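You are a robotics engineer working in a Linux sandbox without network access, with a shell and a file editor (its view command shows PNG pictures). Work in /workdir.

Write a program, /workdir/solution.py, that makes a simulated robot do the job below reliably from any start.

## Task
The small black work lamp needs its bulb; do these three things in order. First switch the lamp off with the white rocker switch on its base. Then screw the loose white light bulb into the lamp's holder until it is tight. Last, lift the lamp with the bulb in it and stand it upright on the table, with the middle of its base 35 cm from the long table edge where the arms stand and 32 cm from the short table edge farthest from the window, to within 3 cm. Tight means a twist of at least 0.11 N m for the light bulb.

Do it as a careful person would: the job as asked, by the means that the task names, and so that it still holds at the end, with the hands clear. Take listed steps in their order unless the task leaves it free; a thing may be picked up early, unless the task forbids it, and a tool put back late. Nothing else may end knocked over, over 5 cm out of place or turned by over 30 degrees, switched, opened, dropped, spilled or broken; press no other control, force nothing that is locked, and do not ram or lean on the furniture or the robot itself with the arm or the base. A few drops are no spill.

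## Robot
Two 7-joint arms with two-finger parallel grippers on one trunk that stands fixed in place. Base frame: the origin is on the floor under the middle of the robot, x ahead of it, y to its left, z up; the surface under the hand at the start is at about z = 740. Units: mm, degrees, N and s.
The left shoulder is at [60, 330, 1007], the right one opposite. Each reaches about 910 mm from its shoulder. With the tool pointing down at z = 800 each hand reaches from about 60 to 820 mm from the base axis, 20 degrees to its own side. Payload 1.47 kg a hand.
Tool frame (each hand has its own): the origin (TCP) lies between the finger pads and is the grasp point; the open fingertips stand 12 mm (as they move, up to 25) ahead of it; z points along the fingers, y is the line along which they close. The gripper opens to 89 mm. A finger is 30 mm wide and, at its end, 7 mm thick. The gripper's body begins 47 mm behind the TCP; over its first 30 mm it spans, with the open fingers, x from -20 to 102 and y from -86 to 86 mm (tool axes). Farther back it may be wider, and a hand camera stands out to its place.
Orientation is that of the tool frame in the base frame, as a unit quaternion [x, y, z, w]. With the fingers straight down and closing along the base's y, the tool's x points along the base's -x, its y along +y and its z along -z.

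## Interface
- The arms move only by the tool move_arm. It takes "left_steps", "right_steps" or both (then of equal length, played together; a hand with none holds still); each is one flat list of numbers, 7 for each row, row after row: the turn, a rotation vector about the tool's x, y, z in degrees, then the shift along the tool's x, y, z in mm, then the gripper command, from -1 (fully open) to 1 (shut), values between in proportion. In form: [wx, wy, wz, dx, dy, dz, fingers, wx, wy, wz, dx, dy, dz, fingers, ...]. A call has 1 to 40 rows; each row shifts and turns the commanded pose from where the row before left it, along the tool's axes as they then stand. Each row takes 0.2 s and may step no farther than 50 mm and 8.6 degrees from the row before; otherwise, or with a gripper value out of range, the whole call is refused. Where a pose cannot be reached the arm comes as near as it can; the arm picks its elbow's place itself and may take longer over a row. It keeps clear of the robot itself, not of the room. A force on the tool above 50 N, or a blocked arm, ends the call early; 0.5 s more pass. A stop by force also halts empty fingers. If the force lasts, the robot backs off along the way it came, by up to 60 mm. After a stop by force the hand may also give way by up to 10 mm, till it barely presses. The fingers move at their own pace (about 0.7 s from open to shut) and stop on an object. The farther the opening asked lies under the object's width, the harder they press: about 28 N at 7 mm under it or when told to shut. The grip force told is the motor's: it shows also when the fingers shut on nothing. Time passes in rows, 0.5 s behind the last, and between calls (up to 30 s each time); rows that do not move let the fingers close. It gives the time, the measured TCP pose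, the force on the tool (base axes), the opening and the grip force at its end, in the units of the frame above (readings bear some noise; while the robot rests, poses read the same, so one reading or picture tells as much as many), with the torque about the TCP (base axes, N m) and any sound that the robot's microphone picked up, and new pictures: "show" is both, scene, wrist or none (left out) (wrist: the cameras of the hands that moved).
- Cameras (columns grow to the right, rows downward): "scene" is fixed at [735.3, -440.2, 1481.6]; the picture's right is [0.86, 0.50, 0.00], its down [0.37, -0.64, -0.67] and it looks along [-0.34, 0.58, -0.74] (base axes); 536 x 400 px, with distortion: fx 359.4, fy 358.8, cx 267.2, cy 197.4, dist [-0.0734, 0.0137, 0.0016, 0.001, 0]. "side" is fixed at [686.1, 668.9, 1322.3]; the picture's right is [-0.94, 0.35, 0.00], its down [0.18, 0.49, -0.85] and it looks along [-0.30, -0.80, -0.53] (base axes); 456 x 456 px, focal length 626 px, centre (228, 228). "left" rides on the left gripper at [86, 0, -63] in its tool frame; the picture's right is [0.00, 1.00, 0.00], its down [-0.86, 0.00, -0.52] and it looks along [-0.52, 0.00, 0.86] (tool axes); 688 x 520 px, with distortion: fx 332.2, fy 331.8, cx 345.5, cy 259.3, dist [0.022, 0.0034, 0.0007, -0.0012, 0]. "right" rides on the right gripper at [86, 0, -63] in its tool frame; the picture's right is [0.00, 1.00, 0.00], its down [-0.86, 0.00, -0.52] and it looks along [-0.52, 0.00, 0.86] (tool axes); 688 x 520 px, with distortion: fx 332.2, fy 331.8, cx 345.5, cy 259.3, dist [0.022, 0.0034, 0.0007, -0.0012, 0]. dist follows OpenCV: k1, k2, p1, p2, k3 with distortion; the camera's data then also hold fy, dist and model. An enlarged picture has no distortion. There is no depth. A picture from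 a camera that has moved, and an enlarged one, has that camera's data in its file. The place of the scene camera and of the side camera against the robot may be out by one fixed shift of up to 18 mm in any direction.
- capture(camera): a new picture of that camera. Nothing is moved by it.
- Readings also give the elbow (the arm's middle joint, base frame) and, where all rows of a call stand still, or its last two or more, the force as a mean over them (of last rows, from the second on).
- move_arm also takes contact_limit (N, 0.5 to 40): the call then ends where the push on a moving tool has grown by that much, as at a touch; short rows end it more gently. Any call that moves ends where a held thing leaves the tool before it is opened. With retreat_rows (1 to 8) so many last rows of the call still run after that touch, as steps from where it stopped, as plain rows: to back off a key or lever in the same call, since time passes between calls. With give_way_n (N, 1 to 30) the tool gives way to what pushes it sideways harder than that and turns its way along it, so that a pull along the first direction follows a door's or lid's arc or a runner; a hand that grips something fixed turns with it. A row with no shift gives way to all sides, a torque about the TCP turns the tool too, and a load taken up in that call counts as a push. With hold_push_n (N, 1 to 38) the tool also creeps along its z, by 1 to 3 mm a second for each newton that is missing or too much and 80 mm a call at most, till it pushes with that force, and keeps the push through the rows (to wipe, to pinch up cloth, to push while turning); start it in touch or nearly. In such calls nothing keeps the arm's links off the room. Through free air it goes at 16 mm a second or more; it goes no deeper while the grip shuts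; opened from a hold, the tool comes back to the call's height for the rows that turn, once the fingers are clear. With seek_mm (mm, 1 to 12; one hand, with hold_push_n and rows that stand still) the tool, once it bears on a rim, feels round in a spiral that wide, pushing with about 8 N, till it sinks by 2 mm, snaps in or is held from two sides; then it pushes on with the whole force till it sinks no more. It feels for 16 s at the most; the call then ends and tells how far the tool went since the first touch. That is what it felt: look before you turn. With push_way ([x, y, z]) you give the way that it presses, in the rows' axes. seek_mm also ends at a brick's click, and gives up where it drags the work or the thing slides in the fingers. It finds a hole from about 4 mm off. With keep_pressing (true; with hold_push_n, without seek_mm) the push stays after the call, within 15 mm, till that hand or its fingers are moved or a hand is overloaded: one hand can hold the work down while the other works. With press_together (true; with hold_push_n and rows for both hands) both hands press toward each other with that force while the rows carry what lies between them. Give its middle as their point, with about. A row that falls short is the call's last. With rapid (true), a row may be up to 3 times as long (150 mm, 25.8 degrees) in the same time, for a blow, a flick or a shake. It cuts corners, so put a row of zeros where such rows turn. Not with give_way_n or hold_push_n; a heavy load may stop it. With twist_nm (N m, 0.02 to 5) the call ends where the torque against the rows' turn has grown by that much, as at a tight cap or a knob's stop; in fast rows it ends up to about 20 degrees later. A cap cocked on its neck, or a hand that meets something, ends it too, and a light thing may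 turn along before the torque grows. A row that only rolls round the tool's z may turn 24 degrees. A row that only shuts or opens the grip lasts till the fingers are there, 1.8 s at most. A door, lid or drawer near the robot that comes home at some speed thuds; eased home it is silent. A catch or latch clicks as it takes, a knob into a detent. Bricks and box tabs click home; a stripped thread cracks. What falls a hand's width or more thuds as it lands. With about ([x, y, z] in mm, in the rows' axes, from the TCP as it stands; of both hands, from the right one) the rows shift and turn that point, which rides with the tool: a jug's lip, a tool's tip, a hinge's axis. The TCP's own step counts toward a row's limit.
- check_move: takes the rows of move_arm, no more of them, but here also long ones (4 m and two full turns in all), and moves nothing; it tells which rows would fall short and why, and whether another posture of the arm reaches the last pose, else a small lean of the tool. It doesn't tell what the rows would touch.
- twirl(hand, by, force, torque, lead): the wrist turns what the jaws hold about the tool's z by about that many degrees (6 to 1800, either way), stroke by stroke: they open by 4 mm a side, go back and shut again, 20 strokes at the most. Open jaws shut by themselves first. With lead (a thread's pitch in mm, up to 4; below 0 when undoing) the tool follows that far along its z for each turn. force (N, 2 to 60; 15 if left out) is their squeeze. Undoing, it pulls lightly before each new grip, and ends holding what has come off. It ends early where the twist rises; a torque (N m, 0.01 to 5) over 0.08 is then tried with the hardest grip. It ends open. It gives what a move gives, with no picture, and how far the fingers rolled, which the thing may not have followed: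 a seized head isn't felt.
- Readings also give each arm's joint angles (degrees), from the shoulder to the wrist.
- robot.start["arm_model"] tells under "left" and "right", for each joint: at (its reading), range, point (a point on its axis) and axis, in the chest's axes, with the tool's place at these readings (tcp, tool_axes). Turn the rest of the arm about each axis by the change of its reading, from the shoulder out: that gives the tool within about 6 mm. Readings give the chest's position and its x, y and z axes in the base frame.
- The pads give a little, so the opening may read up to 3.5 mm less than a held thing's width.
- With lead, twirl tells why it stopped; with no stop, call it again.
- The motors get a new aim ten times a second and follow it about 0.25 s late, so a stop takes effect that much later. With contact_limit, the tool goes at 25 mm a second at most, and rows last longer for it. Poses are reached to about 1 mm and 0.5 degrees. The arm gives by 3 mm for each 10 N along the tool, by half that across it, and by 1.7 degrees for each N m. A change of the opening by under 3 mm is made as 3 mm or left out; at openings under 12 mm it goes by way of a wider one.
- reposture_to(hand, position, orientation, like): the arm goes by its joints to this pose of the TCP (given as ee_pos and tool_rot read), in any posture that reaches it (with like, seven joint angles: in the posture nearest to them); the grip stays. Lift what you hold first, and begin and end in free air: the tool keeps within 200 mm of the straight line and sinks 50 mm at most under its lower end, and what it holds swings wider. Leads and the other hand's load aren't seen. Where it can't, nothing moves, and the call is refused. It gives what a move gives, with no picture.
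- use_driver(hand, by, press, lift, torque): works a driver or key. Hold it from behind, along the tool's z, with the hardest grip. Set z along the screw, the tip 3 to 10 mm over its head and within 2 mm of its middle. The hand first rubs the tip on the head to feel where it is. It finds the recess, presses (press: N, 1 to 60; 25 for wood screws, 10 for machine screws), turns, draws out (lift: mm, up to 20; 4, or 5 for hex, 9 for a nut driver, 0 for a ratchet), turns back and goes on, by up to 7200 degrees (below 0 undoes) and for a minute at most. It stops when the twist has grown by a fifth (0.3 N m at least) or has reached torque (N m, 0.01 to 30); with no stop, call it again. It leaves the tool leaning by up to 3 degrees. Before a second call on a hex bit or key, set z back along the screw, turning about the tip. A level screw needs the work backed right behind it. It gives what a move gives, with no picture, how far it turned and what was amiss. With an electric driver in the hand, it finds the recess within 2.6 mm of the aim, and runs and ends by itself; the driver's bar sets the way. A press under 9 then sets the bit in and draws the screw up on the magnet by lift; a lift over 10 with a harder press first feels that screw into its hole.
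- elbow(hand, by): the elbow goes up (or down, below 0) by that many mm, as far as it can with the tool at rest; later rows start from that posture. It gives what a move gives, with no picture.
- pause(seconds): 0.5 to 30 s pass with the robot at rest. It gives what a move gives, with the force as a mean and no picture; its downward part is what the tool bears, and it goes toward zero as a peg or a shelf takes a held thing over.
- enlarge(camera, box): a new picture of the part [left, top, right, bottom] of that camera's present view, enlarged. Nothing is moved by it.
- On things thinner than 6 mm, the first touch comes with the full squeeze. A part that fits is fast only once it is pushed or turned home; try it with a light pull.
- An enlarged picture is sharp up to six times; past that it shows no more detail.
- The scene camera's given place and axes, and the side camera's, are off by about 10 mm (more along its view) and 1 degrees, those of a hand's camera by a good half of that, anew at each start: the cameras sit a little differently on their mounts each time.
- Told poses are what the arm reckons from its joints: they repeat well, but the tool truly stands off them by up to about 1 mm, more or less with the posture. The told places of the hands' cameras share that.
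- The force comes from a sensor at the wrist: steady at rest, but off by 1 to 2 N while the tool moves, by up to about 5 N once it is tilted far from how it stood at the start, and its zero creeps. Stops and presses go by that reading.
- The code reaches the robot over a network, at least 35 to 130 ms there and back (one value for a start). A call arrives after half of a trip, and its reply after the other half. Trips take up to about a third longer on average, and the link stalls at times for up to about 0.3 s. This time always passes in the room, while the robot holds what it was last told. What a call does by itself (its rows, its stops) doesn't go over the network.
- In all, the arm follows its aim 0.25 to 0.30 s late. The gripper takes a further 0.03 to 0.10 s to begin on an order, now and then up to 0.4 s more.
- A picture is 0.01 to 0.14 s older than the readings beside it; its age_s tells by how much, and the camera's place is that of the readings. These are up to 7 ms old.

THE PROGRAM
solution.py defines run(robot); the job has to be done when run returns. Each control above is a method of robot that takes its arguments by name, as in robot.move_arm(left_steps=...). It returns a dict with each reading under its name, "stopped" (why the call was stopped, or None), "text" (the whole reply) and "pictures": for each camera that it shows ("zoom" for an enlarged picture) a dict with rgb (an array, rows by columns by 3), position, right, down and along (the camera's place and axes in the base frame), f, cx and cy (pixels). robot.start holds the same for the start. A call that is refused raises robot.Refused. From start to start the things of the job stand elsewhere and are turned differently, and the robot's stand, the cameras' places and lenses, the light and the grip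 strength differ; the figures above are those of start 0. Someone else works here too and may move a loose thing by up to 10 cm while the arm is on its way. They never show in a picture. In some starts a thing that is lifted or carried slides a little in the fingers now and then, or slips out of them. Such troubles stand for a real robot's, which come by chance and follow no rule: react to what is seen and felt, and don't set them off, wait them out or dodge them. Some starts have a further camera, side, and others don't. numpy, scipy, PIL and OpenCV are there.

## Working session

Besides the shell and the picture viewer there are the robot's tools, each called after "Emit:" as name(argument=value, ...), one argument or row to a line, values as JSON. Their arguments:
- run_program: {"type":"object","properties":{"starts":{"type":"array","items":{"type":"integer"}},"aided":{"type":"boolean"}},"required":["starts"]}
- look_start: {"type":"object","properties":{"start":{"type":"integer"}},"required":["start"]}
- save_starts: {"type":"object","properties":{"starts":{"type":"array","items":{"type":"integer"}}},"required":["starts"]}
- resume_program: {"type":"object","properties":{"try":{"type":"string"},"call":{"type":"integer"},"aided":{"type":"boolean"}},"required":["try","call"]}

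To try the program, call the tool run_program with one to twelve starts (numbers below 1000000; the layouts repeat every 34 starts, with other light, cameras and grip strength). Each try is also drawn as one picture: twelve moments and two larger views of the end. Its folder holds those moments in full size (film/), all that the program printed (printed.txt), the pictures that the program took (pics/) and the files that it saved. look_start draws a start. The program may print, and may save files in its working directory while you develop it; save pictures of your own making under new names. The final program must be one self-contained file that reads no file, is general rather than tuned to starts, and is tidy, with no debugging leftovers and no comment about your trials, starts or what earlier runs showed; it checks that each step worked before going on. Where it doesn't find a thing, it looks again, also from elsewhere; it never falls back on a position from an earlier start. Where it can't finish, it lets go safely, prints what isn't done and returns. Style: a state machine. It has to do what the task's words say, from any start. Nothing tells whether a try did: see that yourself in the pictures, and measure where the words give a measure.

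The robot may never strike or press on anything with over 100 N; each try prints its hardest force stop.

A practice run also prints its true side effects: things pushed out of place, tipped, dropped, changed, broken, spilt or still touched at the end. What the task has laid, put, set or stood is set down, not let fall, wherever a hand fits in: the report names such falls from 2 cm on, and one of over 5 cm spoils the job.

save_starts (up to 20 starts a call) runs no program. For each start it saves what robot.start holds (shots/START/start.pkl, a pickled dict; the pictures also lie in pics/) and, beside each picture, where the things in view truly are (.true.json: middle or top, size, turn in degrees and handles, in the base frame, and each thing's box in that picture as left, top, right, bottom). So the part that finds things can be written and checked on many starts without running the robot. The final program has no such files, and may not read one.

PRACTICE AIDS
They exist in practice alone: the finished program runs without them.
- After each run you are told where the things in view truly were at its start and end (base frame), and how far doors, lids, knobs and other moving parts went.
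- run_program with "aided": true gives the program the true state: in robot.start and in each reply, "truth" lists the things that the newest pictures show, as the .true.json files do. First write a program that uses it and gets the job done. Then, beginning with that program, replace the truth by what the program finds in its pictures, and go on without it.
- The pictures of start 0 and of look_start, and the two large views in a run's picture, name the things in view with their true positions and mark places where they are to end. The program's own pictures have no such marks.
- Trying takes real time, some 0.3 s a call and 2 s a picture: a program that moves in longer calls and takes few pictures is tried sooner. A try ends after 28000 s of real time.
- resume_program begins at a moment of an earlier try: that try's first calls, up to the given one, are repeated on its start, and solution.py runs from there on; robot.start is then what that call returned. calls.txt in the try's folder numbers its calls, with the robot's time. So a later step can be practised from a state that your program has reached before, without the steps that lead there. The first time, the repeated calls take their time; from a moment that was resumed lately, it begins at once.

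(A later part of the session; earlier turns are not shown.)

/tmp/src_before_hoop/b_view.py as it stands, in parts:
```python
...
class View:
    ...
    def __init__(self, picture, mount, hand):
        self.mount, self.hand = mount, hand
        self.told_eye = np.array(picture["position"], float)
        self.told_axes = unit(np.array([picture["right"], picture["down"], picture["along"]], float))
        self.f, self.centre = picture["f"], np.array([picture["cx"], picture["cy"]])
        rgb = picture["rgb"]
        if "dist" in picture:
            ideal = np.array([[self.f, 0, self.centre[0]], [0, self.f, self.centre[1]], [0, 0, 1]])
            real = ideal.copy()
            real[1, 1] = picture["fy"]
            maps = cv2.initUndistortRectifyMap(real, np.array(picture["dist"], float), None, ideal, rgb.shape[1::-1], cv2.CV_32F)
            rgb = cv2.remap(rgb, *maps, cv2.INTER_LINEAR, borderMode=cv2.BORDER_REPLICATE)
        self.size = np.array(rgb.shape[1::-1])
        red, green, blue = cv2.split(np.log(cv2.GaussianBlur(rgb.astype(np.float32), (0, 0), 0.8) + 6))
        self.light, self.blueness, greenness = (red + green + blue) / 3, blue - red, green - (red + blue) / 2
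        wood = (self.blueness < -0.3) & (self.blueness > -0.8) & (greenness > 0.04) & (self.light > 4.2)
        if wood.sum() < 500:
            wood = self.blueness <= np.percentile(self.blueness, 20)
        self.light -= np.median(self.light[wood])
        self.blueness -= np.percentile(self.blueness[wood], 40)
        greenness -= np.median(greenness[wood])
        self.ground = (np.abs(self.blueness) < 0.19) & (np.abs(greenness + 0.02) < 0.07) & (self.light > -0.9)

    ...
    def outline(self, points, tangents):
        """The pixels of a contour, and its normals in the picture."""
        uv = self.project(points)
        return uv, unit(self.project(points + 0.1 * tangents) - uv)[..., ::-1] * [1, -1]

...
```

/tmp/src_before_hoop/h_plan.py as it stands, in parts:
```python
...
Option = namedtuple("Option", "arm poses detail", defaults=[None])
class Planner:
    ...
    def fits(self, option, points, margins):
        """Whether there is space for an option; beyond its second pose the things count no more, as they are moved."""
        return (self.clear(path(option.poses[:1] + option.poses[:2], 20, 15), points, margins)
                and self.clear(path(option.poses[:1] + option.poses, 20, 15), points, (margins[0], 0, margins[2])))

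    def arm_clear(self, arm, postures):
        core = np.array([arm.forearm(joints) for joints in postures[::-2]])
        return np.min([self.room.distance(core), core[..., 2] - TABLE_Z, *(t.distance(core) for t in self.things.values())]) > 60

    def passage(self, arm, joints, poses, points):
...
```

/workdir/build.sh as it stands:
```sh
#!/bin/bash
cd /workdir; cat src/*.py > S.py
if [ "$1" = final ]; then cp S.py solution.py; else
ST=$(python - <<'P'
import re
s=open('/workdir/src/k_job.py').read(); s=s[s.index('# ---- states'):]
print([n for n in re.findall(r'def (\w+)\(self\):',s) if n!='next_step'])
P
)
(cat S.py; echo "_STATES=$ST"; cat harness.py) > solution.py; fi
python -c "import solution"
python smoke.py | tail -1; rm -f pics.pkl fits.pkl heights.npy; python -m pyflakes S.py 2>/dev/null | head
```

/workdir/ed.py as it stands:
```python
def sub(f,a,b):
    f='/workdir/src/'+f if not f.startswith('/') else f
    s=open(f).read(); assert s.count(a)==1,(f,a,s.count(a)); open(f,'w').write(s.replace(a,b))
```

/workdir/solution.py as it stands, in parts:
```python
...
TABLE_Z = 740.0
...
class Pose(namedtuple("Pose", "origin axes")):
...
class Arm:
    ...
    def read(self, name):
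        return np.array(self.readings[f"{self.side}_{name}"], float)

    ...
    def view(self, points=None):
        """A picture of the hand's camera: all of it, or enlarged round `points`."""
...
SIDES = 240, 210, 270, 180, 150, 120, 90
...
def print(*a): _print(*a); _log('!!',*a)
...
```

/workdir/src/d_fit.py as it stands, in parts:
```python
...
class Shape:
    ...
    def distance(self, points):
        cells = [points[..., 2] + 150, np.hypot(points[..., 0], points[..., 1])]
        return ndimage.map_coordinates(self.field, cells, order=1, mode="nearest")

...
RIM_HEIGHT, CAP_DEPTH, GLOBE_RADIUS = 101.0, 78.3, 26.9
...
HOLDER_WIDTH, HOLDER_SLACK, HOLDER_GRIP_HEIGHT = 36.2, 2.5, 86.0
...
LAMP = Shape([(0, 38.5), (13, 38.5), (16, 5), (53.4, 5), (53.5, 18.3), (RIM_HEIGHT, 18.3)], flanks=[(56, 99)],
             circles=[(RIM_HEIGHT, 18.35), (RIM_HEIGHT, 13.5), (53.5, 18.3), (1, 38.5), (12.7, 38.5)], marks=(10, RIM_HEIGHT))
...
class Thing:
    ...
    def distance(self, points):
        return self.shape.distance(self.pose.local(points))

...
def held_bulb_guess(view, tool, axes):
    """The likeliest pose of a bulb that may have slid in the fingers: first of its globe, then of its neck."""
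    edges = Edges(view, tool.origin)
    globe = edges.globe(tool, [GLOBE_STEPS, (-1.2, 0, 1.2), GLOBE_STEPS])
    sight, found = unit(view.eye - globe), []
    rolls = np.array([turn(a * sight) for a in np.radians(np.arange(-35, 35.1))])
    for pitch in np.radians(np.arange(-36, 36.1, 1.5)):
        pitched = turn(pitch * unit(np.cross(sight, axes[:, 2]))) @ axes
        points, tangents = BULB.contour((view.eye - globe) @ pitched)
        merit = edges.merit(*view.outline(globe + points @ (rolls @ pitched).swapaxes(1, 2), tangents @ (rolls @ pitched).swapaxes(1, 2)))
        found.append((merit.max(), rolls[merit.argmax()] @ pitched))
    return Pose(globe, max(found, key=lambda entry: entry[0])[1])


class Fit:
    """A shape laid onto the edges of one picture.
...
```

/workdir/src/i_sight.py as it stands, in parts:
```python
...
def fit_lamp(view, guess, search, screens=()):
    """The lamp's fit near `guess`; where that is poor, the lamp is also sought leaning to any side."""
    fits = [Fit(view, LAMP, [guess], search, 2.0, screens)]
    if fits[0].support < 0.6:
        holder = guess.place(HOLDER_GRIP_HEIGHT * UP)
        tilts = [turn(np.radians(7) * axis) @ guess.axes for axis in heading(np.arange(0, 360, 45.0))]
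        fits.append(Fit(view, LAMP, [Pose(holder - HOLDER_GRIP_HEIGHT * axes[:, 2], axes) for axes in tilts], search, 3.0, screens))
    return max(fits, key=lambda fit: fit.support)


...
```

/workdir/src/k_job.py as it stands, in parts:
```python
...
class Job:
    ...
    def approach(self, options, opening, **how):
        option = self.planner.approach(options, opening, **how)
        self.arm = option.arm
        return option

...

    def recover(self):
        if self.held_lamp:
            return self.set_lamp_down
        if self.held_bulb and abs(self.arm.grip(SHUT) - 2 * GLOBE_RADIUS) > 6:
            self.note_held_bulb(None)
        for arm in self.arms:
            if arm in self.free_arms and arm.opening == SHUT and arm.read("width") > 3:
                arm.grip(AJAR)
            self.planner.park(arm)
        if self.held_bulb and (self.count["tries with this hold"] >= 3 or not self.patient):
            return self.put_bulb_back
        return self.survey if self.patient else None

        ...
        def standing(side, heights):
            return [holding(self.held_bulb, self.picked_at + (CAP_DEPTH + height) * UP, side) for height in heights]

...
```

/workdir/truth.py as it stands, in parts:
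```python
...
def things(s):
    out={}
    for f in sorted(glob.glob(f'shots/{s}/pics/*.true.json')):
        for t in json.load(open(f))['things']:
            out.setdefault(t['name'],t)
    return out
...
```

View /workdir/v/a.png

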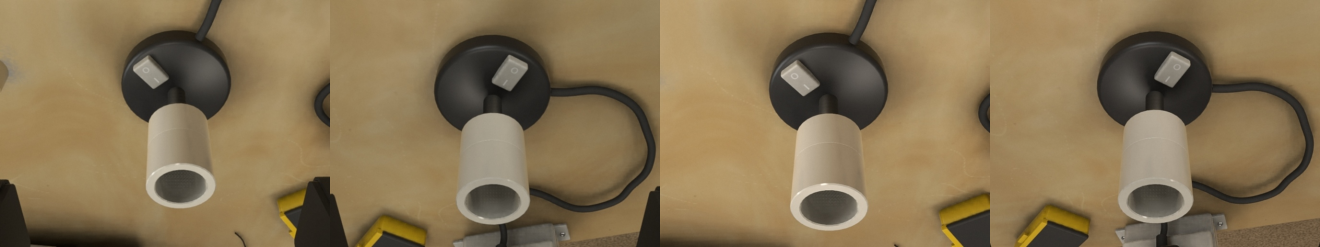

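```bash
cd /workdir && cp -r src src_037 && python - <<'E'
from ed import sub
sub('k_job.py','''    def recover(self):
''','''    def recover(self):
        """Sets a carried lamp down, takes the hands out of the way, and starts over with a look at the table."""
''')
E
./build.sh final; wc solution.py; awk 'length>128{print FILENAME": "FNR": "length}' solution.py; python - <<'E'
import re
s=open('/workdir/solution.py').read()
names=set(re.findall(r'def (\w+)',s))|set(re.findall(r'\b([A-Z][A-Z_]{2,})\b',s))|set(re.findall(r'self\.(\w+)',s))
print([n for n in names if len(re.findall(r'\b'+n+r'\b',s))<2])
E
grep -n "#" solution.py | grep -v "# ----"; grep -n "open(\|pickle\|truth\|import " solution.py; sed -n '/def screw_bulb/,/states: the lamp/p;/def recover/,$p' solution.py
```

```text
Not done: switching the lamp off, screwing the bulb in, standing the lamp at its place.
 1628  8873 78787 solution.py
solution.py: 133: 129
solution.py: 368: 138
solution.py: 899: 129
solution.py: 1039: 132
solution.py: 1613: 132
['BORDER_REPLICATE']
7:import itertools
8:from collections import Counter, deque, namedtuple
10:import cv2
11:import numpy as np
12:from scipy import ndimage
13:from scipy.optimize import least_squares
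14:from scipy.spatial.transform import Rotation
    def screw_bulb(self):
        arm = self.arm
        unloaded = arm.force_at_rest()
        self.grip_globe()
        self.bear_down(unloaded, PUSH)
        stopped = self.twist(self.stroke.span - TIGHTENING_STEPS * TIGHTENING_STEP, 5, twist_nm=SNUG_TWIST)
        twisted = arm.read("ft_torque")
        self.release_globe(unloaded)
        snug = stopped or (twisted - arm.read("ft_torque"))[2] > SNUG_TWIST
        return self.tighten_bulb if snug else self.swing_back

    def tighten_bulb(self):
        """Turns on in small steps, pressing harder at each, until the wrist feels a tight bulb at rest.

        The wrist sensor's zero changes as the hand turns, so it is taken anew here, with the fingers open.
        """
        arm = self.arm
        unloaded, untwisted = arm.force_at_rest(), arm.read("ft_torque")
        self.grip_globe()
        for step in range(TIGHTENING_STEPS):
            self.bear_down(unloaded, PUSH + 1.5 * step)
            self.twist(TIGHTENING_STEP, TIGHTENING_STEP / 2)
            firm = (arm.read("ft_torque") - untwisted)[2] > TIGHT_TWISTS[min(self.count["tightenings"], 2)]
            if firm:
                break
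        self.release_globe(unloaded)
        seated = self.sight.measure_assembled(arm)[1] < SEATED + (3.0 if self.screwed > 650 else 1.5)
        self.count["tightenings"] += seated
        self.tight = firm and seated
        if firm and not seated:
            raise Trouble("the bulb binds before it is seated")
        return self.inspect_lamp if self.tight else self.swing_back

    def swing_back(self):
        if self.screwed > 1100:
            raise Trouble("the bulb does not get tight")
        self.arm.go(swing(self.stroke, self.sight.bulb.pose.origin)[:1])
        return self.grip_bulb

    # ---- states: the lamp
    def recover(self):
        """Sets a carried lamp down, takes the hands out of the way, and starts over with a look at the table."""
        if self.held_lamp:
            return self.set_lamp_down
        if self.held_bulb and abs(self.arm.grip(SHUT) - 2 * GLOBE_RADIUS) > 6:
            self.note_held_bulb(None)
        for arm in self.arms:
            if arm in self.free_arms and arm.opening == SHUT and arm.read("width") > 3:
                arm.grip(AJAR)
            self.planner.park(arm)
        if self.held_bulb and (self.count["tries with this hold"] >= 3 or not self.patient):
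            return self.put_bulb_back
        return self.survey if self.patient else None

    def put_bulb_back(self):
        """Stands the bulb where it was picked up, for another hold or for good."""
        def standing(side, heights):
            return [holding(self.held_bulb, self.picked_at + (CAP_DEPTH + height) * UP, side) for height in heights]

        self.count["tries with this hold"] = 0
        arm, _, side = self.approach([Option(self.arm, standing(side, (15, 0)), side) for side in SIDES], 2 * GLOBE_RADIUS, step=25)
        self.measure_held_bulb()
        arm.move(standing(side, (8, -5)), 2, 3, contact_limit=4)
        arm.grip(AJAR)
        self.note_held_bulb(None)
        self.sight.expect("bulb", Pose(self.picked_at + CAP_DEPTH * UP, UPRIGHT))
        arm.creep([stepped_back(arm.pose)])
        return self.recover

    def finish(self):
        for arm in self.arms:
            self.planner.park(arm)


def run(robot):
    Job(robot).run()
```

```bash
cd /workdir && python - <<'E'
from ed import sub
sub('d_fit.py','''        merit = edges.merit(*view.outline(globe + points @ (rolls @ pitched).swapaxes(1, 2), tangents @ (rolls @ pitched).swapaxes(1, 2)))
''','''        turned = (rolls @ pitched).swapaxes(1, 2)
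        merit = edges.merit(*view.outline(globe + points @ turned, tangents @ turned))
''')
sub('k_job.py','''        arm, _, side = self.approach([Option(self.arm, standing(side, (15, 0)), side) for side in SIDES], 2 * GLOBE_RADIUS, step=25)
''','''        options = [Option(self.arm, standing(side, (15, 0)), side) for side in SIDES]
        arm, _, side = self.approach(options, 2 * GLOBE_RADIUS, step=25)
''')
sub('i_sight.py','''        fits.append(Fit(view, LAMP, [Pose(holder - HOLDER_GRIP_HEIGHT * axes[:, 2], axes) for axes in tilts], search, 3.0, screens))
''','''        guesses = [Pose(holder - HOLDER_GRIP_HEIGHT * axes[:, 2], axes) for axes in tilts]
        fits.append(Fit(view, LAMP, guesses, search, 3.0, screens))
''')
sub('b_view.py','''            maps = cv2.initUndistortRectifyMap(real, np.array(picture["dist"], float), None, ideal, rgb.shape[1::-1], cv2.CV_32F)
''','''            distortion = np.array(picture["dist"], float)
            maps = cv2.initUndistortRectifyMap(real, distortion, None, ideal, rgb.shape[1::-1], cv2.CV_32F)
''')
sub('h_plan.py','''        return np.min([self.room.distance(core), core[..., 2] - TABLE_Z, *(t.distance(core) for t in self.things.values())]) > 60
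''','''        near = [thing.distance(core) for thing in self.things.values()]
        return np.min([self.room.distance(core), core[..., 2] - TABLE_Z, *near]) > 60
''')
E
./build.sh final; awk 'length>128' solution.py | wc -l; md5sum solution.py; cp solution.py final_a.py
```

```text
Not done: switching the lamp off, screwing the bulb in, standing the lamp at its place.
0
957ce19966ac25fb86d11d97a348a487  solution.py
```

Emit:
run_program(
  starts=[409711,690095,453138,463312,371022,836093,355676,889870],
)

```text
start 409711: the program ran to its end; ended at 474 s after 267 calls; force stops 0; side effects: none; picture: runs/038_start409711/film.png
truly, at the start (base frame, mm): lamp switch middle [619.0, 91.0, 758.0], turned to 10.0 degrees (shut -10.0, open 10.0); work lamp middle [598.0, 104.0, 790.0], turned 54.0 degrees; table corner top [580.0, -20.0, 740.0], turned -90.0 degrees; lamp plug middle [580.0, 284.0, 806.0], turned 0.0 degrees; lamp cord middle [557.0, 149.0, 747.0]; light bulb middle [550.0, 0.0, 792.0], turned -90.0 degrees; power button middle [771.0, 17.0, 1073.0], slid to -0.0 (shut 0.0, open 2.0); memory stick middle [577.0, -151.0, 744.0], turned 8.0 degrees; fan speed button middle [767.0, -14.0, 1073.0], slid to -0.0 (shut 0.0, open 2.0); memory stick middle [577.0, -90.0, 744.0], turned -10.0 degrees; memory stick middle [585.0, -121.0, 744.0], turned -1.0 degrees; bit case lid middle [699.0, 286.0, 759.0], turned to -0.0 degrees (shut 0.0, open 150.0); reset button middle [772.0, -37.0, 1074.0], slid to -0.0 (shut 0.0, open 2.0); bit case middle [698.0, 286.0, 748.0], turned -50.0 degrees; tester switch middle [612.0, -305.0, 771.0], turned to -10.0 degrees (shut -10.0, open 10.0)
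truly, at the end (base frame, mm): lamp switch middle [571.0, 7.0, 758.0], turned to -10.0 degrees (shut -10.0, open 10.0); work lamp middle [585.0, 28.0, 790.0], turned -38.0 degrees; table corner top [580.0, -20.0, 740.0], turned -90.0 degrees; front spare board slot left latch middle [533.0, -560.0, 796.0], turned to 35.0 degrees (shut 0.0, open 35.0); rear spare board slot left latch middle [547.0, -565.0, 797.0], turned to 0.0 degrees (shut 0.0, open 35.0); lamp plug middle [580.0, 284.0, 806.0], turned 0.0 degrees; processor middle [550.0, -465.0, 746.0], turned -82.0 degrees; chip tray middle [550.0, -465.0, 743.0], turned -82.0 degrees; speed dial middle [614.0, -354.0, 777.0], turned to 0.0 degrees (shut 0.0, open 270.0); memory module middle [547.0, -635.0, 804.0], turned -90.0 degrees; coin cell clip middle [613.0, -581.0, 793.0], turned to 0.0 degrees (shut 0.0, open 35.0); coin cell middle [625.0, -581.0, 790.0], turned -90.0 degrees; block battery middle [625.0, -402.0, 753.0], turned -90.0 degrees; tester switch middle [612.0, -305.0, 771.0], turned to -10.0 degrees (shut -10.0, open 10.0); fan tester middle [625.0, -352.0, 758.0], turned -90.0 degrees; socket plate middle [600.0, -635.0, 792.0], turned to -0.0 degrees (shut 0.0, open 110.0)
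truly, parts that move: lamp switch turns from -10 (shut) to 10 (open) degrees: 10 at the start, -10 to 10 on the way, -10 at the end; power button slides from 0 (shut) to 2 (open) mm: -0 at the start, -0 to -0 on the way, -0 at the end; fan speed button slides from 0 (shut) to 2 (open) mm: -0 at the start, -0 to -0 on the way, -0 at the end; bit case lid turns from 0 (shut) to 150 (open) degrees: -0 at the start, -0 to -0 on the way, -0 at the end; reset button slides from 0 (shut) to 2 (open) mm: -0 at the start, -0 to -0 on the way, -0 at the end; tester switch turns from -10 (shut) to 10 (open) degrees: -10 at the start, -10 to -10 on the way, -10 at the end; speed dial turns from 0 (shut) to 270 (open) degrees: 0 at the start, 0 to 0 on the way, 0 at the end; rear spare board slot left latch turns from 0 (shut) to 35 (open) degrees: 0 at the start, 0 to 0 on the way, 0 at the end
The job is done.

start 690095: the program ran to its end; ended at 500 s after 283 calls; force stops 0; side effects: none; picture: runs/038_start690095/film.png
truly, at the start (base frame, mm): lamp switch middle [722.0, 113.0, 758.0], turned to 10.0 degrees (shut -10.0, open 10.0); work lamp middle [698.0, 108.0, 790.0], turned 99.0 degrees; table corner top [630.0, -70.0, 740.0], turned -90.0 degrees; light bulb middle [600.0, -50.0, 792.0], turned -90.0 degrees; lamp plug middle [630.0, 234.0, 806.0], turned 0.0 degrees; memory stick middle [627.0, -140.0, 744.0], turned -10.0 degrees; memory stick middle [635.0, -171.0, 744.0], turned -1.0 degrees; memory stick middle [627.0, -201.0, 744.0], turned 8.0 degrees; fan speed button middle [817.0, -64.0, 1073.0], slid to -0.0 (shut 0.0, open 2.0); reset button middle [822.0, -87.0, 1074.0], slid to -0.0 (shut 0.0, open 2.0); power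 button middle [821.0, -33.0, 1073.0], slid to -0.0 (shut 0.0, open 2.0); tester switch middle [662.0, -355.0, 771.0], turned to -10.0 degrees (shut -10.0, open 10.0); lamp cord middle [683.0, 141.0, 751.0]; speed dial middle [664.0, -404.0, 777.0], turned to 0.0 degrees (shut 0.0, open 270.0)
truly, at the end (base frame, mm): lamp switch middle [626.0, -11.0, 758.0], turned to -10.0 degrees (shut -10.0, open 10.0); work lamp middle [631.0, -36.0, 790.0], turned -174.0 degrees; table corner top [630.0, -70.0, 740.0], turned -90.0 degrees; front spare board slot left latch middle [583.0, -610.0, 796.0], turned to 35.0 degrees (shut 0.0, open 35.0); rear spare board slot left latch middle [597.0, -615.0, 797.0], turned to 0.0 degrees (shut 0.0, open 35.0); speed dial middle [664.0, -404.0, 777.0], turned to 0.0 degrees (shut 0.0, open 270.0); processor middle [600.0, -515.0, 746.0], turned -82.0 degrees; chip tray middle [600.0, -515.0, 743.0], turned -82.0 degrees; tester switch middle [662.0, -355.0, 771.0], turned to -10.0 degrees (shut -10.0, open 10.0); block battery middle [675.0, -452.0, 753.0], turned -90.0 degrees; lamp plug middle [630.0, 234.0, 806.0], turned 0.0 degrees; fan tester middle [675.0, -402.0, 758.0], turned -90.0 degrees; memory module middle [597.0, -685.0, 804.0], turned -90.0 degrees; coin cell clip middle [663.0, -631.0, 793.0], turned to 0.0 degrees (shut 0.0, open 35.0); coin cell middle [675.0, -631.0, 790.0], turned -90.0 degrees; socket plate middle [650.0, -685.0, 792.0], turned to -0.0 degrees (shut 0.0, open 110.0)
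truly, parts that move: lamp switch turns from -10 (shut) to 10 (open) degrees: 10 at the start, -10 to 10 on the way, -10 at the end; fan speed button slides from 0 (shut) to 2 (open) mm: -0 at the start, -0 to -0 on the way, -0 at the end; reset button slides from 0 (shut) to 2 (open) mm: -0 at the start, -0 to -0 on the way, -0 at the end; power button slides from 0 (shut) to 2 (open) mm: -0 at the start, -0 to -0 on the way, -0 at the end; tester switch turns from -10 (shut) to 10 (open) degrees: -10 at the start, -10 to -10 on the way, -10 at the end; speed dial turns from 0 (shut) to 270 (open) degrees: 0 at the start, 0 to 0 on the way, 0 at the end; bit case lid turns from 0 (shut) to 150 (open) degrees: -0 at the start, -0 to -0 on the way, -0 at the end; front computer slot left latch turns from 0 (shut) to 35 (open) degrees: 0 at the start, 0 to 0 on the way, 0 at the end
The job is done.

start 453138: the program ran to its end; ended at 340 s after 209 calls; force stops 0; side effects: none; picture: runs/038_start453138/film.png
truly, at the start (base frame, mm): lamp switch middle [501.0, 119.0, 758.0], turned to 10.0 degrees (shut -10.0, open 10.0); work lamp middle [515.0, 99.0, 790.0], turned -149.0 degrees; table corner top [530.0, -20.0, 740.0], turned -90.0 degrees; light bulb middle [500.0, 0.0, 792.0], turned -90.0 degrees; reset button middle [722.0, -37.0, 1074.0], slid to -0.0 (shut 0.0, open 2.0); fan speed button middle [717.0, -14.0, 1073.0], slid to -0.0 (shut 0.0, open 2.0); memory stick middle [527.0, -90.0, 744.0], turned -10.0 degrees; memory stick middle [527.0, -151.0, 744.0], turned 8.0 degrees; memory stick middle [535.0, -121.0, 744.0], turned -1.0 degrees; lamp plug middle [530.0, 284.0, 806.0], turned 0.0 degrees; power button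 middle [721.0, 17.0, 1073.0], slid to -0.0 (shut 0.0, open 2.0); tester switch middle [562.0, -305.0, 771.0], turned to -10.0 degrees (shut -10.0, open 10.0); lamp cord middle [496.0, 218.0, 746.0]; speed dial middle [564.0, -354.0, 777.0], turned to 0.0 degrees (shut 0.0, open 270.0); fan tester middle [575.0, -352.0, 758.0], turned -90.0 degrees; bit case lid middle [649.0, 286.0, 759.0], turned to -0.0 degrees (shut 0.0, open 150.0)
truly, at the end (base frame, mm): lamp switch middle [511.0, 33.0, 758.0], turned to -10.0 degrees (shut -10.0, open 10.0); work lamp middle [530.0, 16.0, 790.0], turned -136.0 degrees; table corner top [530.0, -20.0, 740.0], turned -90.0 degrees; front spare board slot left latch middle [483.0, -560.0, 796.0], turned to 35.0 degrees (shut 0.0, open 35.0); rear spare board slot left latch middle [497.0, -565.0, 797.0], turned to 0.0 degrees (shut 0.0, open 35.0); lamp plug middle [530.0, 284.0, 806.0], turned 0.0 degrees; speed dial middle [564.0, -354.0, 777.0], turned to 0.0 degrees (shut 0.0, open 270.0); processor middle [500.0, -465.0, 746.0], turned -82.0 degrees; coin cell clip middle [563.0, -581.0, 793.0], turned to 0.0 degrees (shut 0.0, open 35.0); chip tray middle [500.0, -465.0, 743.0], turned -82.0 degrees; memory module middle [497.0, -635.0, 804.0], turned -90.0 degrees; coin cell middle [575.0, -581.0, 790.0], turned -90.0 degrees; block battery middle [575.0, -402.0, 753.0], turned -90.0 degrees; tester switch middle [562.0, -305.0, 771.0], turned to -10.0 degrees (shut -10.0, open 10.0); fan tester middle [575.0, -352.0, 758.0], turned -90.0 degrees; socket plate middle [550.0, -635.0, 792.0], turned to -0.0 degrees (shut 0.0, open 110.0)
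truly, parts that move: lamp switch turns from -10 (shut) to 10 (open) degrees: 10 at the start, -10 to 10 on the way, -10 at the end; reset button slides from 0 (shut) to 2 (open) mm: -0 at the start, -0 to -0 on the way, -0 at the end; fan speed button slides from 0 (shut) to 2 (open) mm: -0 at the start, -0 to -0 on the way, -0 at the end; power button slides from 0 (shut) to 2 (open) mm: -0 at the start, -0 to -0 on the way, -0 at the end; tester switch turns from -10 (shut) to 10 (open) degrees: -10 at the start, -10 to -10 on the way, -10 at the end; speed dial turns from 0 (shut) to 270 (open) degrees: 0 at the start, 0 to 0 on the way, 0 at the end; bit case lid turns from 0 (shut) to 150 (open) degrees: -0 at the start, -0 to -0 on the way, -0 at the end; front computer slot left latch turns from 0 (shut) to 35 (open) degrees: 0 at the start, 0 to 0 on the way, 0 at the end
The job is done.

start 463312: the program ran to its end; ended at 576 s after 403 calls; force stops 0; side effects: none; picture: runs/038_start463312/film.png
truly, at the start (base frame, mm): lamp switch middle [676.0, -97.0, 758.0], turned to 10.0 degrees (shut -10.0, open 10.0); work lamp middle [698.0, -87.0, 790.0], turned -71.0 degrees; table corner top [630.0, -120.0, 740.0], turned -90.0 degrees; light bulb middle [600.0, -100.0, 792.0], turned -90.0 degrees; memory stick middle [627.0, -251.0, 744.0], turned 8.0 degrees; memory stick middle [635.0, -221.0, 744.0], turned -1.0 degrees; memory stick middle [627.0, -190.0, 744.0], turned -10.0 degrees; tester switch middle [662.0, -405.0, 771.0], turned to -10.0 degrees (shut -10.0, open 10.0); speed dial middle [664.0, -454.0, 777.0], turned to 0.0 degrees (shut 0.0, open 270.0); lamp plug middle [630.0, 184.0, 806.0], turned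 0.0 degrees; fan tester middle [675.0, -452.0, 758.0], turned -90.0 degrees; reset button middle [822.0, -137.0, 1074.0], slid to -0.0 (shut 0.0, open 2.0); fan speed button middle [817.0, -114.0, 1073.0], slid to -0.0 (shut 0.0, open 2.0); lamp cord middle [609.0, 61.0, 746.0]; block battery middle [675.0, -502.0, 753.0], turned -90.0 degrees; processor middle [600.0, -565.0, 746.0], turned -82.0 degrees
truly, at the end (base frame, mm): lamp switch middle [607.0, -88.0, 758.0], turned to -10.0 degrees (shut -10.0, open 10.0); work lamp middle [631.0, -85.0, 790.0], turned -88.0 degrees; table corner top [630.0, -120.0, 740.0], turned -90.0 degrees; speed dial middle [664.0, -454.0, 777.0], turned to 0.0 degrees (shut 0.0, open 270.0); tester switch middle [662.0, -405.0, 771.0], turned to -10.0 degrees (shut -10.0, open 10.0); processor middle [600.0, -565.0, 746.0], turned -82.0 degrees; front spare board slot left latch middle [583.0, -660.0, 796.0], turned to 35.0 degrees (shut 0.0, open 35.0); chip tray middle [600.0, -565.0, 743.0], turned -82.0 degrees; fan tester middle [675.0, -452.0, 758.0], turned -90.0 degrees; rear spare board slot left latch middle [597.0, -665.0, 797.0], turned to 0.0 degrees (shut 0.0, open 35.0); block battery middle [675.0, -502.0, 753.0], turned -90.0 degrees; lamp plug middle [630.0, 184.0, 806.0], turned 0.0 degrees; memory stick middle [627.0, -251.0, 744.0], turned 8.0 degrees; memory module middle [597.0, -735.0, 804.0], turned -90.0 degrees; coin cell middle [675.0, -681.0, 790.0], turned -90.0 degrees; memory stick middle [635.0, -221.0, 744.0], turned -1.0 degrees
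truly, parts that move: lamp switch turns from -10 (shut) to 10 (open) degrees: 10 at the start, -10 to 10 on the way, -10 at the end; tester switch turns from -10 (shut) to 10 (open) degrees: -10 at the start, -10 to -10 on the way, -10 at the end; speed dial turns from 0 (shut) to 270 (open) degrees: 0 at the start, 0 to 0 on the way, 0 at the end; reset button slides from 0 (shut) to 2 (open) mm: -0 at the start, -0 to -0 on the way, -0 at the end; fan speed button slides from 0 (shut) to 2 (open) mm: -0 at the start, -0 to -0 on the way, -0 at the end; power button slides from 0 (shut) to 2 (open) mm: -0 at the start, -0 to -0 on the way, -0 at the end; bit case lid turns from 0 (shut) to 150 (open) degrees: -0 at the start, -0 to -0 on the way, -0 at the end; case fan rotor turns from 0 (shut) to 360 (open) degrees: -0 at the start, -0 to -0 on the way, -0 at the end
The job is done.

start 371022: the program ran to its end; ended at 375 s after 215 calls; force stops 1, the hardest at 50 N; side effects: none; picture: runs/038_start371022/film.png
truly, at the start (base frame, mm): lamp switch middle [564.0, 130.0, 758.0], turned to 10.0 degrees (shut -10.0, open 10.0); work lamp middle [571.0, 107.0, 790.0], turned -168.0 degrees; table corner top [530.0, -20.0, 740.0], turned -90.0 degrees; light bulb middle [500.0, 0.0, 792.0], turned -90.0 degrees; fan speed button middle [717.0, -14.0, 1073.0], slid to -0.0 (shut 0.0, open 2.0); reset button middle [722.0, -37.0, 1074.0], slid to -0.0 (shut 0.0, open 2.0); power button middle [721.0, 17.0, 1073.0], slid to -0.0 (shut 0.0, open 2.0); lamp plug middle [530.0, 284.0, 806.0], turned 0.0 degrees; memory stick middle [527.0, -90.0, 744.0], turned -10.0 degrees; memory stick middle [535.0, -121.0, 744.0], turned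 -1.0 degrees; memory stick middle [527.0, -151.0, 744.0], turned 8.0 degrees; lamp cord middle [541.0, 195.0, 746.0]
truly, at the end (base frame, mm): lamp switch middle [511.0, 30.0, 758.0], turned to -10.0 degrees (shut -10.0, open 10.0); work lamp middle [530.0, 15.0, 790.0], turned -134.0 degrees; table corner top [530.0, -20.0, 740.0], turned -90.0 degrees; front spare board slot left latch middle [483.0, -560.0, 796.0], turned to 35.0 degrees (shut 0.0, open 35.0); rear spare board slot left latch middle [497.0, -565.0, 797.0], turned to 0.0 degrees (shut 0.0, open 35.0); lamp plug middle [530.0, 284.0, 806.0], turned 0.0 degrees; speed dial middle [564.0, -354.0, 777.0], turned to 0.0 degrees (shut 0.0, open 270.0); processor middle [500.0, -465.0, 746.0], turned -82.0 degrees; coin cell clip middle [563.0, -581.0, 793.0], turned to 0.0 degrees (shut 0.0, open 35.0); chip tray middle [500.0, -465.0, 743.0], turned -82.0 degrees; memory module middle [497.0, -635.0, 804.0], turned -90.0 degrees; coin cell middle [575.0, -581.0, 790.0], turned -90.0 degrees; block battery middle [575.0, -402.0, 753.0], turned -90.0 degrees; tester switch middle [562.0, -305.0, 771.0], turned to -10.0 degrees (shut -10.0, open 10.0); fan tester middle [575.0, -352.0, 758.0], turned -90.0 degrees; socket plate middle [550.0, -635.0, 792.0], turned to -0.0 degrees (shut 0.0, open 110.0)
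truly, parts that move: lamp switch turns from -10 (shut) to 10 (open) degrees: 10 at the start, -10 to 10 on the way, -10 at the end; fan speed button slides from 0 (shut) to 2 (open) mm: -0 at the start, -0 to -0 on the way, -0 at the end; reset button slides from 0 (shut) to 2 (open) mm: -0 at the start, -0 to -0 on the way, -0 at the end; power button slides from 0 (shut) to 2 (open) mm: -0 at the start, -0 to -0 on the way, -0 at the end; tester switch turns from -10 (shut) to 10 (open) degrees: -10 at the start, -10 to -10 on the way, -10 at the end; speed dial turns from 0 (shut) to 270 (open) degrees: 0 at the start, 0 to 0 on the way, 0 at the end; bit case lid turns from 0 (shut) to 150 (open) degrees: -0 at the start, -0 to -0 on the way, -0 at the end; front computer slot left latch turns from 0 (shut) to 35 (open) degrees: 0 at the start, 0 to 0 on the way, 0 at the end
The job is done.

start 836093: the program ran to its end; ended at 386 s after 205 calls; force stops 0; side effects: none; picture: runs/038_start836093/film.png
truly, at the start (base frame, mm): lamp switch middle [607.0, 86.0, 758.0], turned to 10.0 degrees (shut -10.0, open 10.0); work lamp middle [588.0, 102.0, 790.0], turned 44.0 degrees; table corner top [630.0, -70.0, 740.0], turned -90.0 degrees; light bulb middle [600.0, -50.0, 792.0], turned -90.0 degrees; memory stick middle [627.0, -140.0, 744.0], turned -10.0 degrees; memory stick middle [627.0, -201.0, 744.0], turned 8.0 degrees; memory stick middle [635.0, -171.0, 744.0], turned -1.0 degrees; lamp plug middle [630.0, 234.0, 806.0], turned 0.0 degrees; fan speed button middle [817.0, -64.0, 1073.0], slid to -0.0 (shut 0.0, open 2.0); reset button middle [822.0, -87.0, 1074.0], slid to -0.0 (shut 0.0, open 2.0)
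truly, at the end (base frame, mm): lamp switch middle [605.0, -43.0, 758.0], turned to -10.0 degrees (shut -10.0, open 10.0); work lamp middle [629.0, -36.0, 790.0], turned -77.0 degrees; table corner top [630.0, -70.0, 740.0], turned -90.0 degrees; front spare board slot left latch middle [583.0, -610.0, 796.0], turned to 35.0 degrees (shut 0.0, open 35.0); rear spare board slot left latch middle [597.0, -615.0, 797.0], turned to 0.0 degrees (shut 0.0, open 35.0); speed dial middle [664.0, -404.0, 777.0], turned to 0.0 degrees (shut 0.0, open 270.0); processor middle [600.0, -515.0, 746.0], turned -82.0 degrees; chip tray middle [600.0, -515.0, 743.0], turned -82.0 degrees; tester switch middle [662.0, -355.0, 771.0], turned to -10.0 degrees (shut -10.0, open 10.0); block battery middle [675.0, -452.0, 753.0], turned -90.0 degrees; fan tester middle [675.0, -402.0, 758.0], turned -90.0 degrees; memory module middle [597.0, -685.0, 804.0], turned -90.0 degrees; coin cell clip middle [663.0, -631.0, 793.0], turned to 0.0 degrees (shut 0.0, open 35.0); coin cell middle [675.0, -631.0, 790.0], turned -90.0 degrees; lamp plug middle [630.0, 234.0, 806.0], turned 0.0 degrees; socket plate middle [650.0, -685.0, 792.0], turned to -0.0 degrees (shut 0.0, open 110.0)
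truly, parts that move: lamp switch turns from -10 (shut) to 10 (open) degrees: 10 at the start, -10 to 10 on the way, -10 at the end; fan speed button slides from 0 (shut) to 2 (open) mm: -0 at the start, -0 to -0 on the way, -0 at the end; reset button slides from 0 (shut) to 2 (open) mm: -0 at the start, -0 to -0 on the way, -0 at the end; power button slides from 0 (shut) to 2 (open) mm: -0 at the start, -0 to -0 on the way, -0 at the end; bit case lid turns from 0 (shut) to 150 (open) degrees: -0 at the start, -0 to -0 on the way, -0 at the end; tester switch turns from -10 (shut) to 10 (open) degrees: -10 at the start, -10 to -10 on the way, -10 at the end; speed dial turns from 0 (shut) to 270 (open) degrees: 0 at the start, 0 to 0 on the way, 0 at the end; socket plate turns from 0 (shut) to 110 (open) degrees: -0 at the start, -0 to -0 on the way, -0 at the end
carry_lamp: the lamp slid in the fingers
The job is done.

start 355676: the program ran to its end; ended at 428 s after 225 calls; force stops 0; side effects: none; picture: runs/038_start355676/film.png
truly, at the start (base frame, mm): lamp switch middle [693.0, 106.0, 758.0], turned to 10.0 degrees (shut -10.0, open 10.0); work lamp middle [671.0, 96.0, 790.0], turned 111.0 degrees; table corner top [630.0, -70.0, 740.0], turned -90.0 degrees; light bulb middle [600.0, -50.0, 792.0], turned -90.0 degrees; lamp plug middle [630.0, 234.0, 806.0], turned 0.0 degrees; memory stick middle [627.0, -140.0, 744.0], turned -10.0 degrees; memory stick middle [627.0, -201.0, 744.0], turned 8.0 degrees; memory stick middle [635.0, -171.0, 744.0], turned -1.0 degrees; reset button middle [822.0, -87.0, 1074.0], slid to -0.0 (shut 0.0, open 2.0); fan speed button middle [817.0, -64.0, 1073.0], slid to -0.0 (shut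 0.0, open 2.0); tester switch middle [662.0, -355.0, 771.0], turned to -10.0 degrees (shut -10.0, open 10.0); power button middle [821.0, -33.0, 1073.0], slid to -0.0 (shut 0.0, open 2.0); speed dial middle [664.0, -404.0, 777.0], turned to 0.0 degrees (shut 0.0, open 270.0); lamp cord middle [662.0, 138.0, 749.0]; fan tester middle [675.0, -402.0, 758.0], turned -90.0 degrees
truly, at the end (base frame, mm): lamp switch middle [620.0, -13.0, 758.0], turned to -10.0 degrees (shut -10.0, open 10.0); work lamp middle [630.0, -36.0, 790.0], turned -161.0 degrees; table corner top [630.0, -70.0, 740.0], turned -90.0 degrees; front spare board slot left latch middle [583.0, -610.0, 796.0], turned to 35.0 degrees (shut 0.0, open 35.0); rear spare board slot left latch middle [597.0, -615.0, 797.0], turned to 0.0 degrees (shut 0.0, open 35.0); speed dial middle [664.0, -404.0, 777.0], turned to 0.0 degrees (shut 0.0, open 270.0); processor middle [600.0, -515.0, 746.0], turned -82.0 degrees; chip tray middle [600.0, -515.0, 743.0], turned -82.0 degrees; tester switch middle [662.0, -355.0, 771.0], turned to -10.0 degrees (shut -10.0, open 10.0); lamp plug middle [630.0, 234.0, 806.0], turned 0.0 degrees; block battery middle [675.0, -452.0, 753.0], turned -90.0 degrees; fan tester middle [675.0, -402.0, 758.0], turned -90.0 degrees; memory module middle [597.0, -685.0, 804.0], turned -90.0 degrees; coin cell clip middle [663.0, -631.0, 793.0], turned to 0.0 degrees (shut 0.0, open 35.0); coin cell middle [675.0, -631.0, 790.0], turned -90.0 degrees; socket plate middle [650.0, -685.0, 792.0], turned to -0.0 degrees (shut 0.0, open 110.0)
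truly, parts that move: lamp switch turns from -10 (shut) to 10 (open) degrees: 10 at the start, -10 to 10 on the way, -10 at the end; reset button slides from 0 (shut) to 2 (open) mm: -0 at the start, -0 to -0 on the way, -0 at the end; fan speed button slides from 0 (shut) to 2 (open) mm: -0 at the start, -0 to -0 on the way, -0 at the end; tester switch turns from -10 (shut) to 10 (open) degrees: -10 at the start, -10 to -10 on the way, -10 at the end; power button slides from 0 (shut) to 2 (open) mm: -0 at the start, -0 to -0 on the way, -0 at the end; speed dial turns from 0 (shut) to 270 (open) degrees: 0 at the start, 0 to 0 on the way, 0 at the end; bit case lid turns from 0 (shut) to 150 (open) degrees: -0 at the start, -0 to -0 on the way, -0 at the end; front computer slot left latch turns from 0 (shut) to 35 (open) degrees: 0 at the start, 0 to 0 on the way, 0 at the end
The job is done.

start 889870: the program ran to its end; ended at 425 s after 257 calls; force stops 0; side effects: none; picture: runs/038_start889870/film.png
truly, at the start (base frame, mm): lamp switch middle [627.0, 24.0, 758.0], turned to 10.0 degrees (shut -10.0, open 10.0); work lamp middle [638.0, 2.0, 790.0], turned -159.0 degrees; table corner top [580.0, -120.0, 740.0], turned -90.0 degrees; light bulb middle [550.0, -100.0, 792.0], turned -90.0 degrees; lamp plug middle [580.0, 184.0, 806.0], turned 0.0 degrees; memory stick middle [577.0, -251.0, 744.0], turned 8.0 degrees; memory stick middle [577.0, -190.0, 744.0], turned -10.0 degrees; memory stick middle [585.0, -221.0, 744.0], turned -1.0 degrees; tester switch middle [612.0, -405.0, 771.0], turned to -10.0 degrees (shut -10.0, open 10.0); lamp cord middle [596.0, 94.0, 746.0]; speed dial middle [614.0, -454.0, 777.0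], turned to 0.0 degrees (shut 0.0, open 270.0); fan tester middle [625.0, -452.0, 758.0], turned -90.0 degrees; bit case lid middle [699.0, 186.0, 759.0], turned to -0.0 degrees (shut 0.0, open 150.0); bit case middle [698.0, 186.0, 748.0], turned -50.0 degrees; block battery middle [625.0, -502.0, 753.0], turned -90.0 degrees; processor middle [550.0, -565.0, 746.0], turned -82.0 degrees
truly, at the end (base frame, mm): lamp switch middle [562.0, -69.0, 758.0], turned to -10.0 degrees (shut -10.0, open 10.0); work lamp middle [580.0, -85.0, 790.0], turned -136.0 degrees; table corner top [580.0, -120.0, 740.0], turned -90.0 degrees; speed dial middle [614.0, -454.0, 777.0], turned to 0.0 degrees (shut 0.0, open 270.0); tester switch middle [612.0, -405.0, 771.0], turned to -10.0 degrees (shut -10.0, open 10.0); fan tester middle [625.0, -452.0, 758.0], turned -90.0 degrees; processor middle [550.0, -565.0, 746.0], turned -82.0 degrees; block battery middle [625.0, -502.0, 753.0], turned -90.0 degrees; chip tray middle [550.0, -565.0, 743.0], turned -82.0 degrees; memory stick middle [577.0, -251.0, 744.0], turned 8.0 degrees; lamp plug middle [580.0, 184.0, 806.0], turned 0.0 degrees; memory stick middle [585.0, -221.0, 744.0], turned -1.0 degrees; light bulb middle [580.0, -85.0, 868.0], turned -63.0 degrees; memory stick middle [577.0, -190.0, 744.0], turned -10.0 degrees; front radiator screw middle [828.0, -232.0, 989.0], turned to 720.0 degrees (shut 720.0, open 0.0); spare mainboard middle [605.0, -735.0, 803.0], turned -90.0 degrees
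truly, parts that move: lamp switch turns from -10 (shut) to 10 (open) degrees: 10 at the start, -10 to 10 on the way, -10 at the end; tester switch turns from -10 (shut) to 10 (open) degrees: -10 at the start, -10 to -10 on the way, -10 at the end; speed dial turns from 0 (shut) to 270 (open) degrees: 0 at the start, 0 to 0 on the way, 0 at the end; bit case lid turns from 0 (shut) to 150 (open) degrees: -0 at the start, -0 to -0 on the way, -0 at the end; fan speed button slides from 0 (shut) to 2 (open) mm: -0 at the start, -0 to -0 on the way, -0 at the end; reset button slides from 0 (shut) to 2 (open) mm: -0 at the start, -0 to -0 on the way, -0 at the end; power button slides from 0 (shut) to 2 (open) mm: -0 at the start, -0 to -0 on the way, -0 at the end; front computer slot left latch turns from 0 (shut) to 35 (open) degrees: 0 at the start, 0 to 0 on the way, 0 at the end
The job is done.
```

```bash
cd /workdir && md5sum solution.py final_a.py && wc -l solution.py && ls runs | tail -20 && ls runs/038_start371022 && cat runs/038_start371022/printed.txt && grep -n -i -E "stop|force" runs/038_start371022/calls.txt | head -40
```

```text
957ce19966ac25fb86d11d97a348a487  solution.py
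957ce19966ac25fb86d11d97a348a487  final_a.py
1633 solution.py
036_start5030
036_start6012
036_start7015
036_start9021
037_start18095
037_start201038
037_start319171
037_start368943
037_start388184
037_start388467
037_start589315
037_start762406
038_start355676
038_start371022
038_start409711
038_start453138
038_start463312
038_start690095
038_start836093
038_start889870
calls.txt
film
film.png
pics
printed.txt
solution.py
The job is done.
```

```bash
cd /workdir && wc -l runs/038_start371022/calls.txt && cut -c1-220 runs/038_start371022/calls.txt | head -150
```

```text
215 runs/038_start371022/calls.txt
1 1.7 s move_arm
2 1.9 s capture
3 4.0 s move_arm
4 4.2 s capture
5 6.2 s move_arm
6 6.3 s capture
7 8.4 s move_arm
8 8.6 s capture
9 10.4 s move_arm
10 10.5 s capture
11 12.4 s move_arm
12 12.5 s capture
13 15.6 s move_arm
14 18.3 s move_arm
15 20.8 s move_arm
16 20.9 s capture
17 21.0 s enlarge
18 27.9 s move_arm
19 34.1 s reposture_to
20 36.6 s move_arm
21 36.7 s capture
22 36.9 s enlarge
23 43.3 s move_arm
24 46.5 s move_arm
25 49.2 s move_arm
26 49.3 s capture
27 49.5 s enlarge
28 55.9 s move_arm
29 56.0 s capture
30 56.1 s enlarge
31 64.7 s move_arm
32 64.8 s capture
33 65.0 s enlarge
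34 71.7 s move_arm
35 71.8 s enlarge
36 79.5 s move_arm
37 80.3 s move_arm
38 81.5 s pause
39 82.8 s move_arm
40 84.0 s move_arm
41 85.3 s move_arm
42 86.6 s move_arm
43 87.9 s move_arm
44 89.3 s move_arm
45 90.4 s move_arm
46 91.5 s move_arm
47 93.5 s move_arm
48 97.9 s move_arm
49 98.0 s capture
50 98.2 s enlarge
51 104.4 s move_arm
52 104.5 s enlarge
53 109.1 s move_arm
54 110.0 s move_arm
55 111.6 s move_arm
56 113.7 s move_arm
57 113.8 s enlarge
58 116.9 s move_arm
59 117.0 s enlarge
60 119.4 s move_arm
61 119.5 s enlarge
62 121.7 s move_arm
63 121.8 s enlarge
64 123.6 s move_arm
65 123.7 s enlarge
66 125.6 s move_arm
67 125.8 s enlarge
68 130.7 s move_arm
69 131.8 s move_arm
70 131.9 s enlarge
71 136.5 s move_arm
72 138.2 s reposture_to
73 139.9 s move_arm
74 143.4 s move_arm
75 143.5 s enlarge
76 145.2 s move_arm
77 146.3 s pause
78 148.1 s move_arm
79 149.4 s move_arm
80 150.5 s move_arm
81 151.3 s move_arm
82 155.6 s move_arm
83 156.7 s move_arm
84 157.6 s move_arm
85 158.5 s move_arm
86 159.3 s move_arm
87 160.2 s move_arm
88 161.3 s move_arm
89 164.4 s move_arm
90 164.5 s enlarge
91 166.4 s move_arm
92 167.6 s pause
93 169.4 s move_arm
94 170.7 s move_arm
95 171.8 s move_arm
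96 172.6 s move_arm
97 176.9 s move_arm
98 178.0 s move_arm
99 179.1 s move_arm
100 180.0 s move_arm
101 180.8 s move_arm
102 181.9 s move_arm
103 185.0 s move_arm
104 185.1 s enlarge
105 187.4 s pause
106 189.2 s move_arm
107 190.5 s move_arm
108 191.6 s move_arm
109 195.8 s move_arm
110 196.9 s move_arm
111 197.8 s move_arm
112 198.7 s move_arm
113 199.8 s move_arm
114 202.8 s move_arm
115 202.9 s enlarge
116 205.1 s pause
117 206.9 s move_arm
118 208.2 s move_arm
119 209.3 s move_arm
120 210.2 s move_arm
121 211.0 s move_arm
122 215.3 s move_arm
123 216.4 s move_arm
124 217.3 s move_arm
125 218.2 s move_arm
126 219.0 s move_arm
127 220.1 s move_arm
128 223.2 s move_arm
129 223.3 s enlarge
130 225.3 s move_arm
131 226.4 s pause
132 228.2 s move_arm
133 229.5 s move_arm
134 230.6 s move_arm
135 231.4 s move_arm
136 235.7 s move_arm
137 237.0 s move_arm
138 237.9 s move_arm
139 239.0 s move_arm
140 242.0 s move_arm
141 242.2 s enlarge
142 244.6 s pause
143 246.4 s move_arm
144 247.7 s move_arm
145 248.8 s move_arm
146 249.7 s move_arm
147 250.5 s move_arm
148 251.4 s move_arm
149 255.7 s move_arm
150 256.8 s move_arm
```

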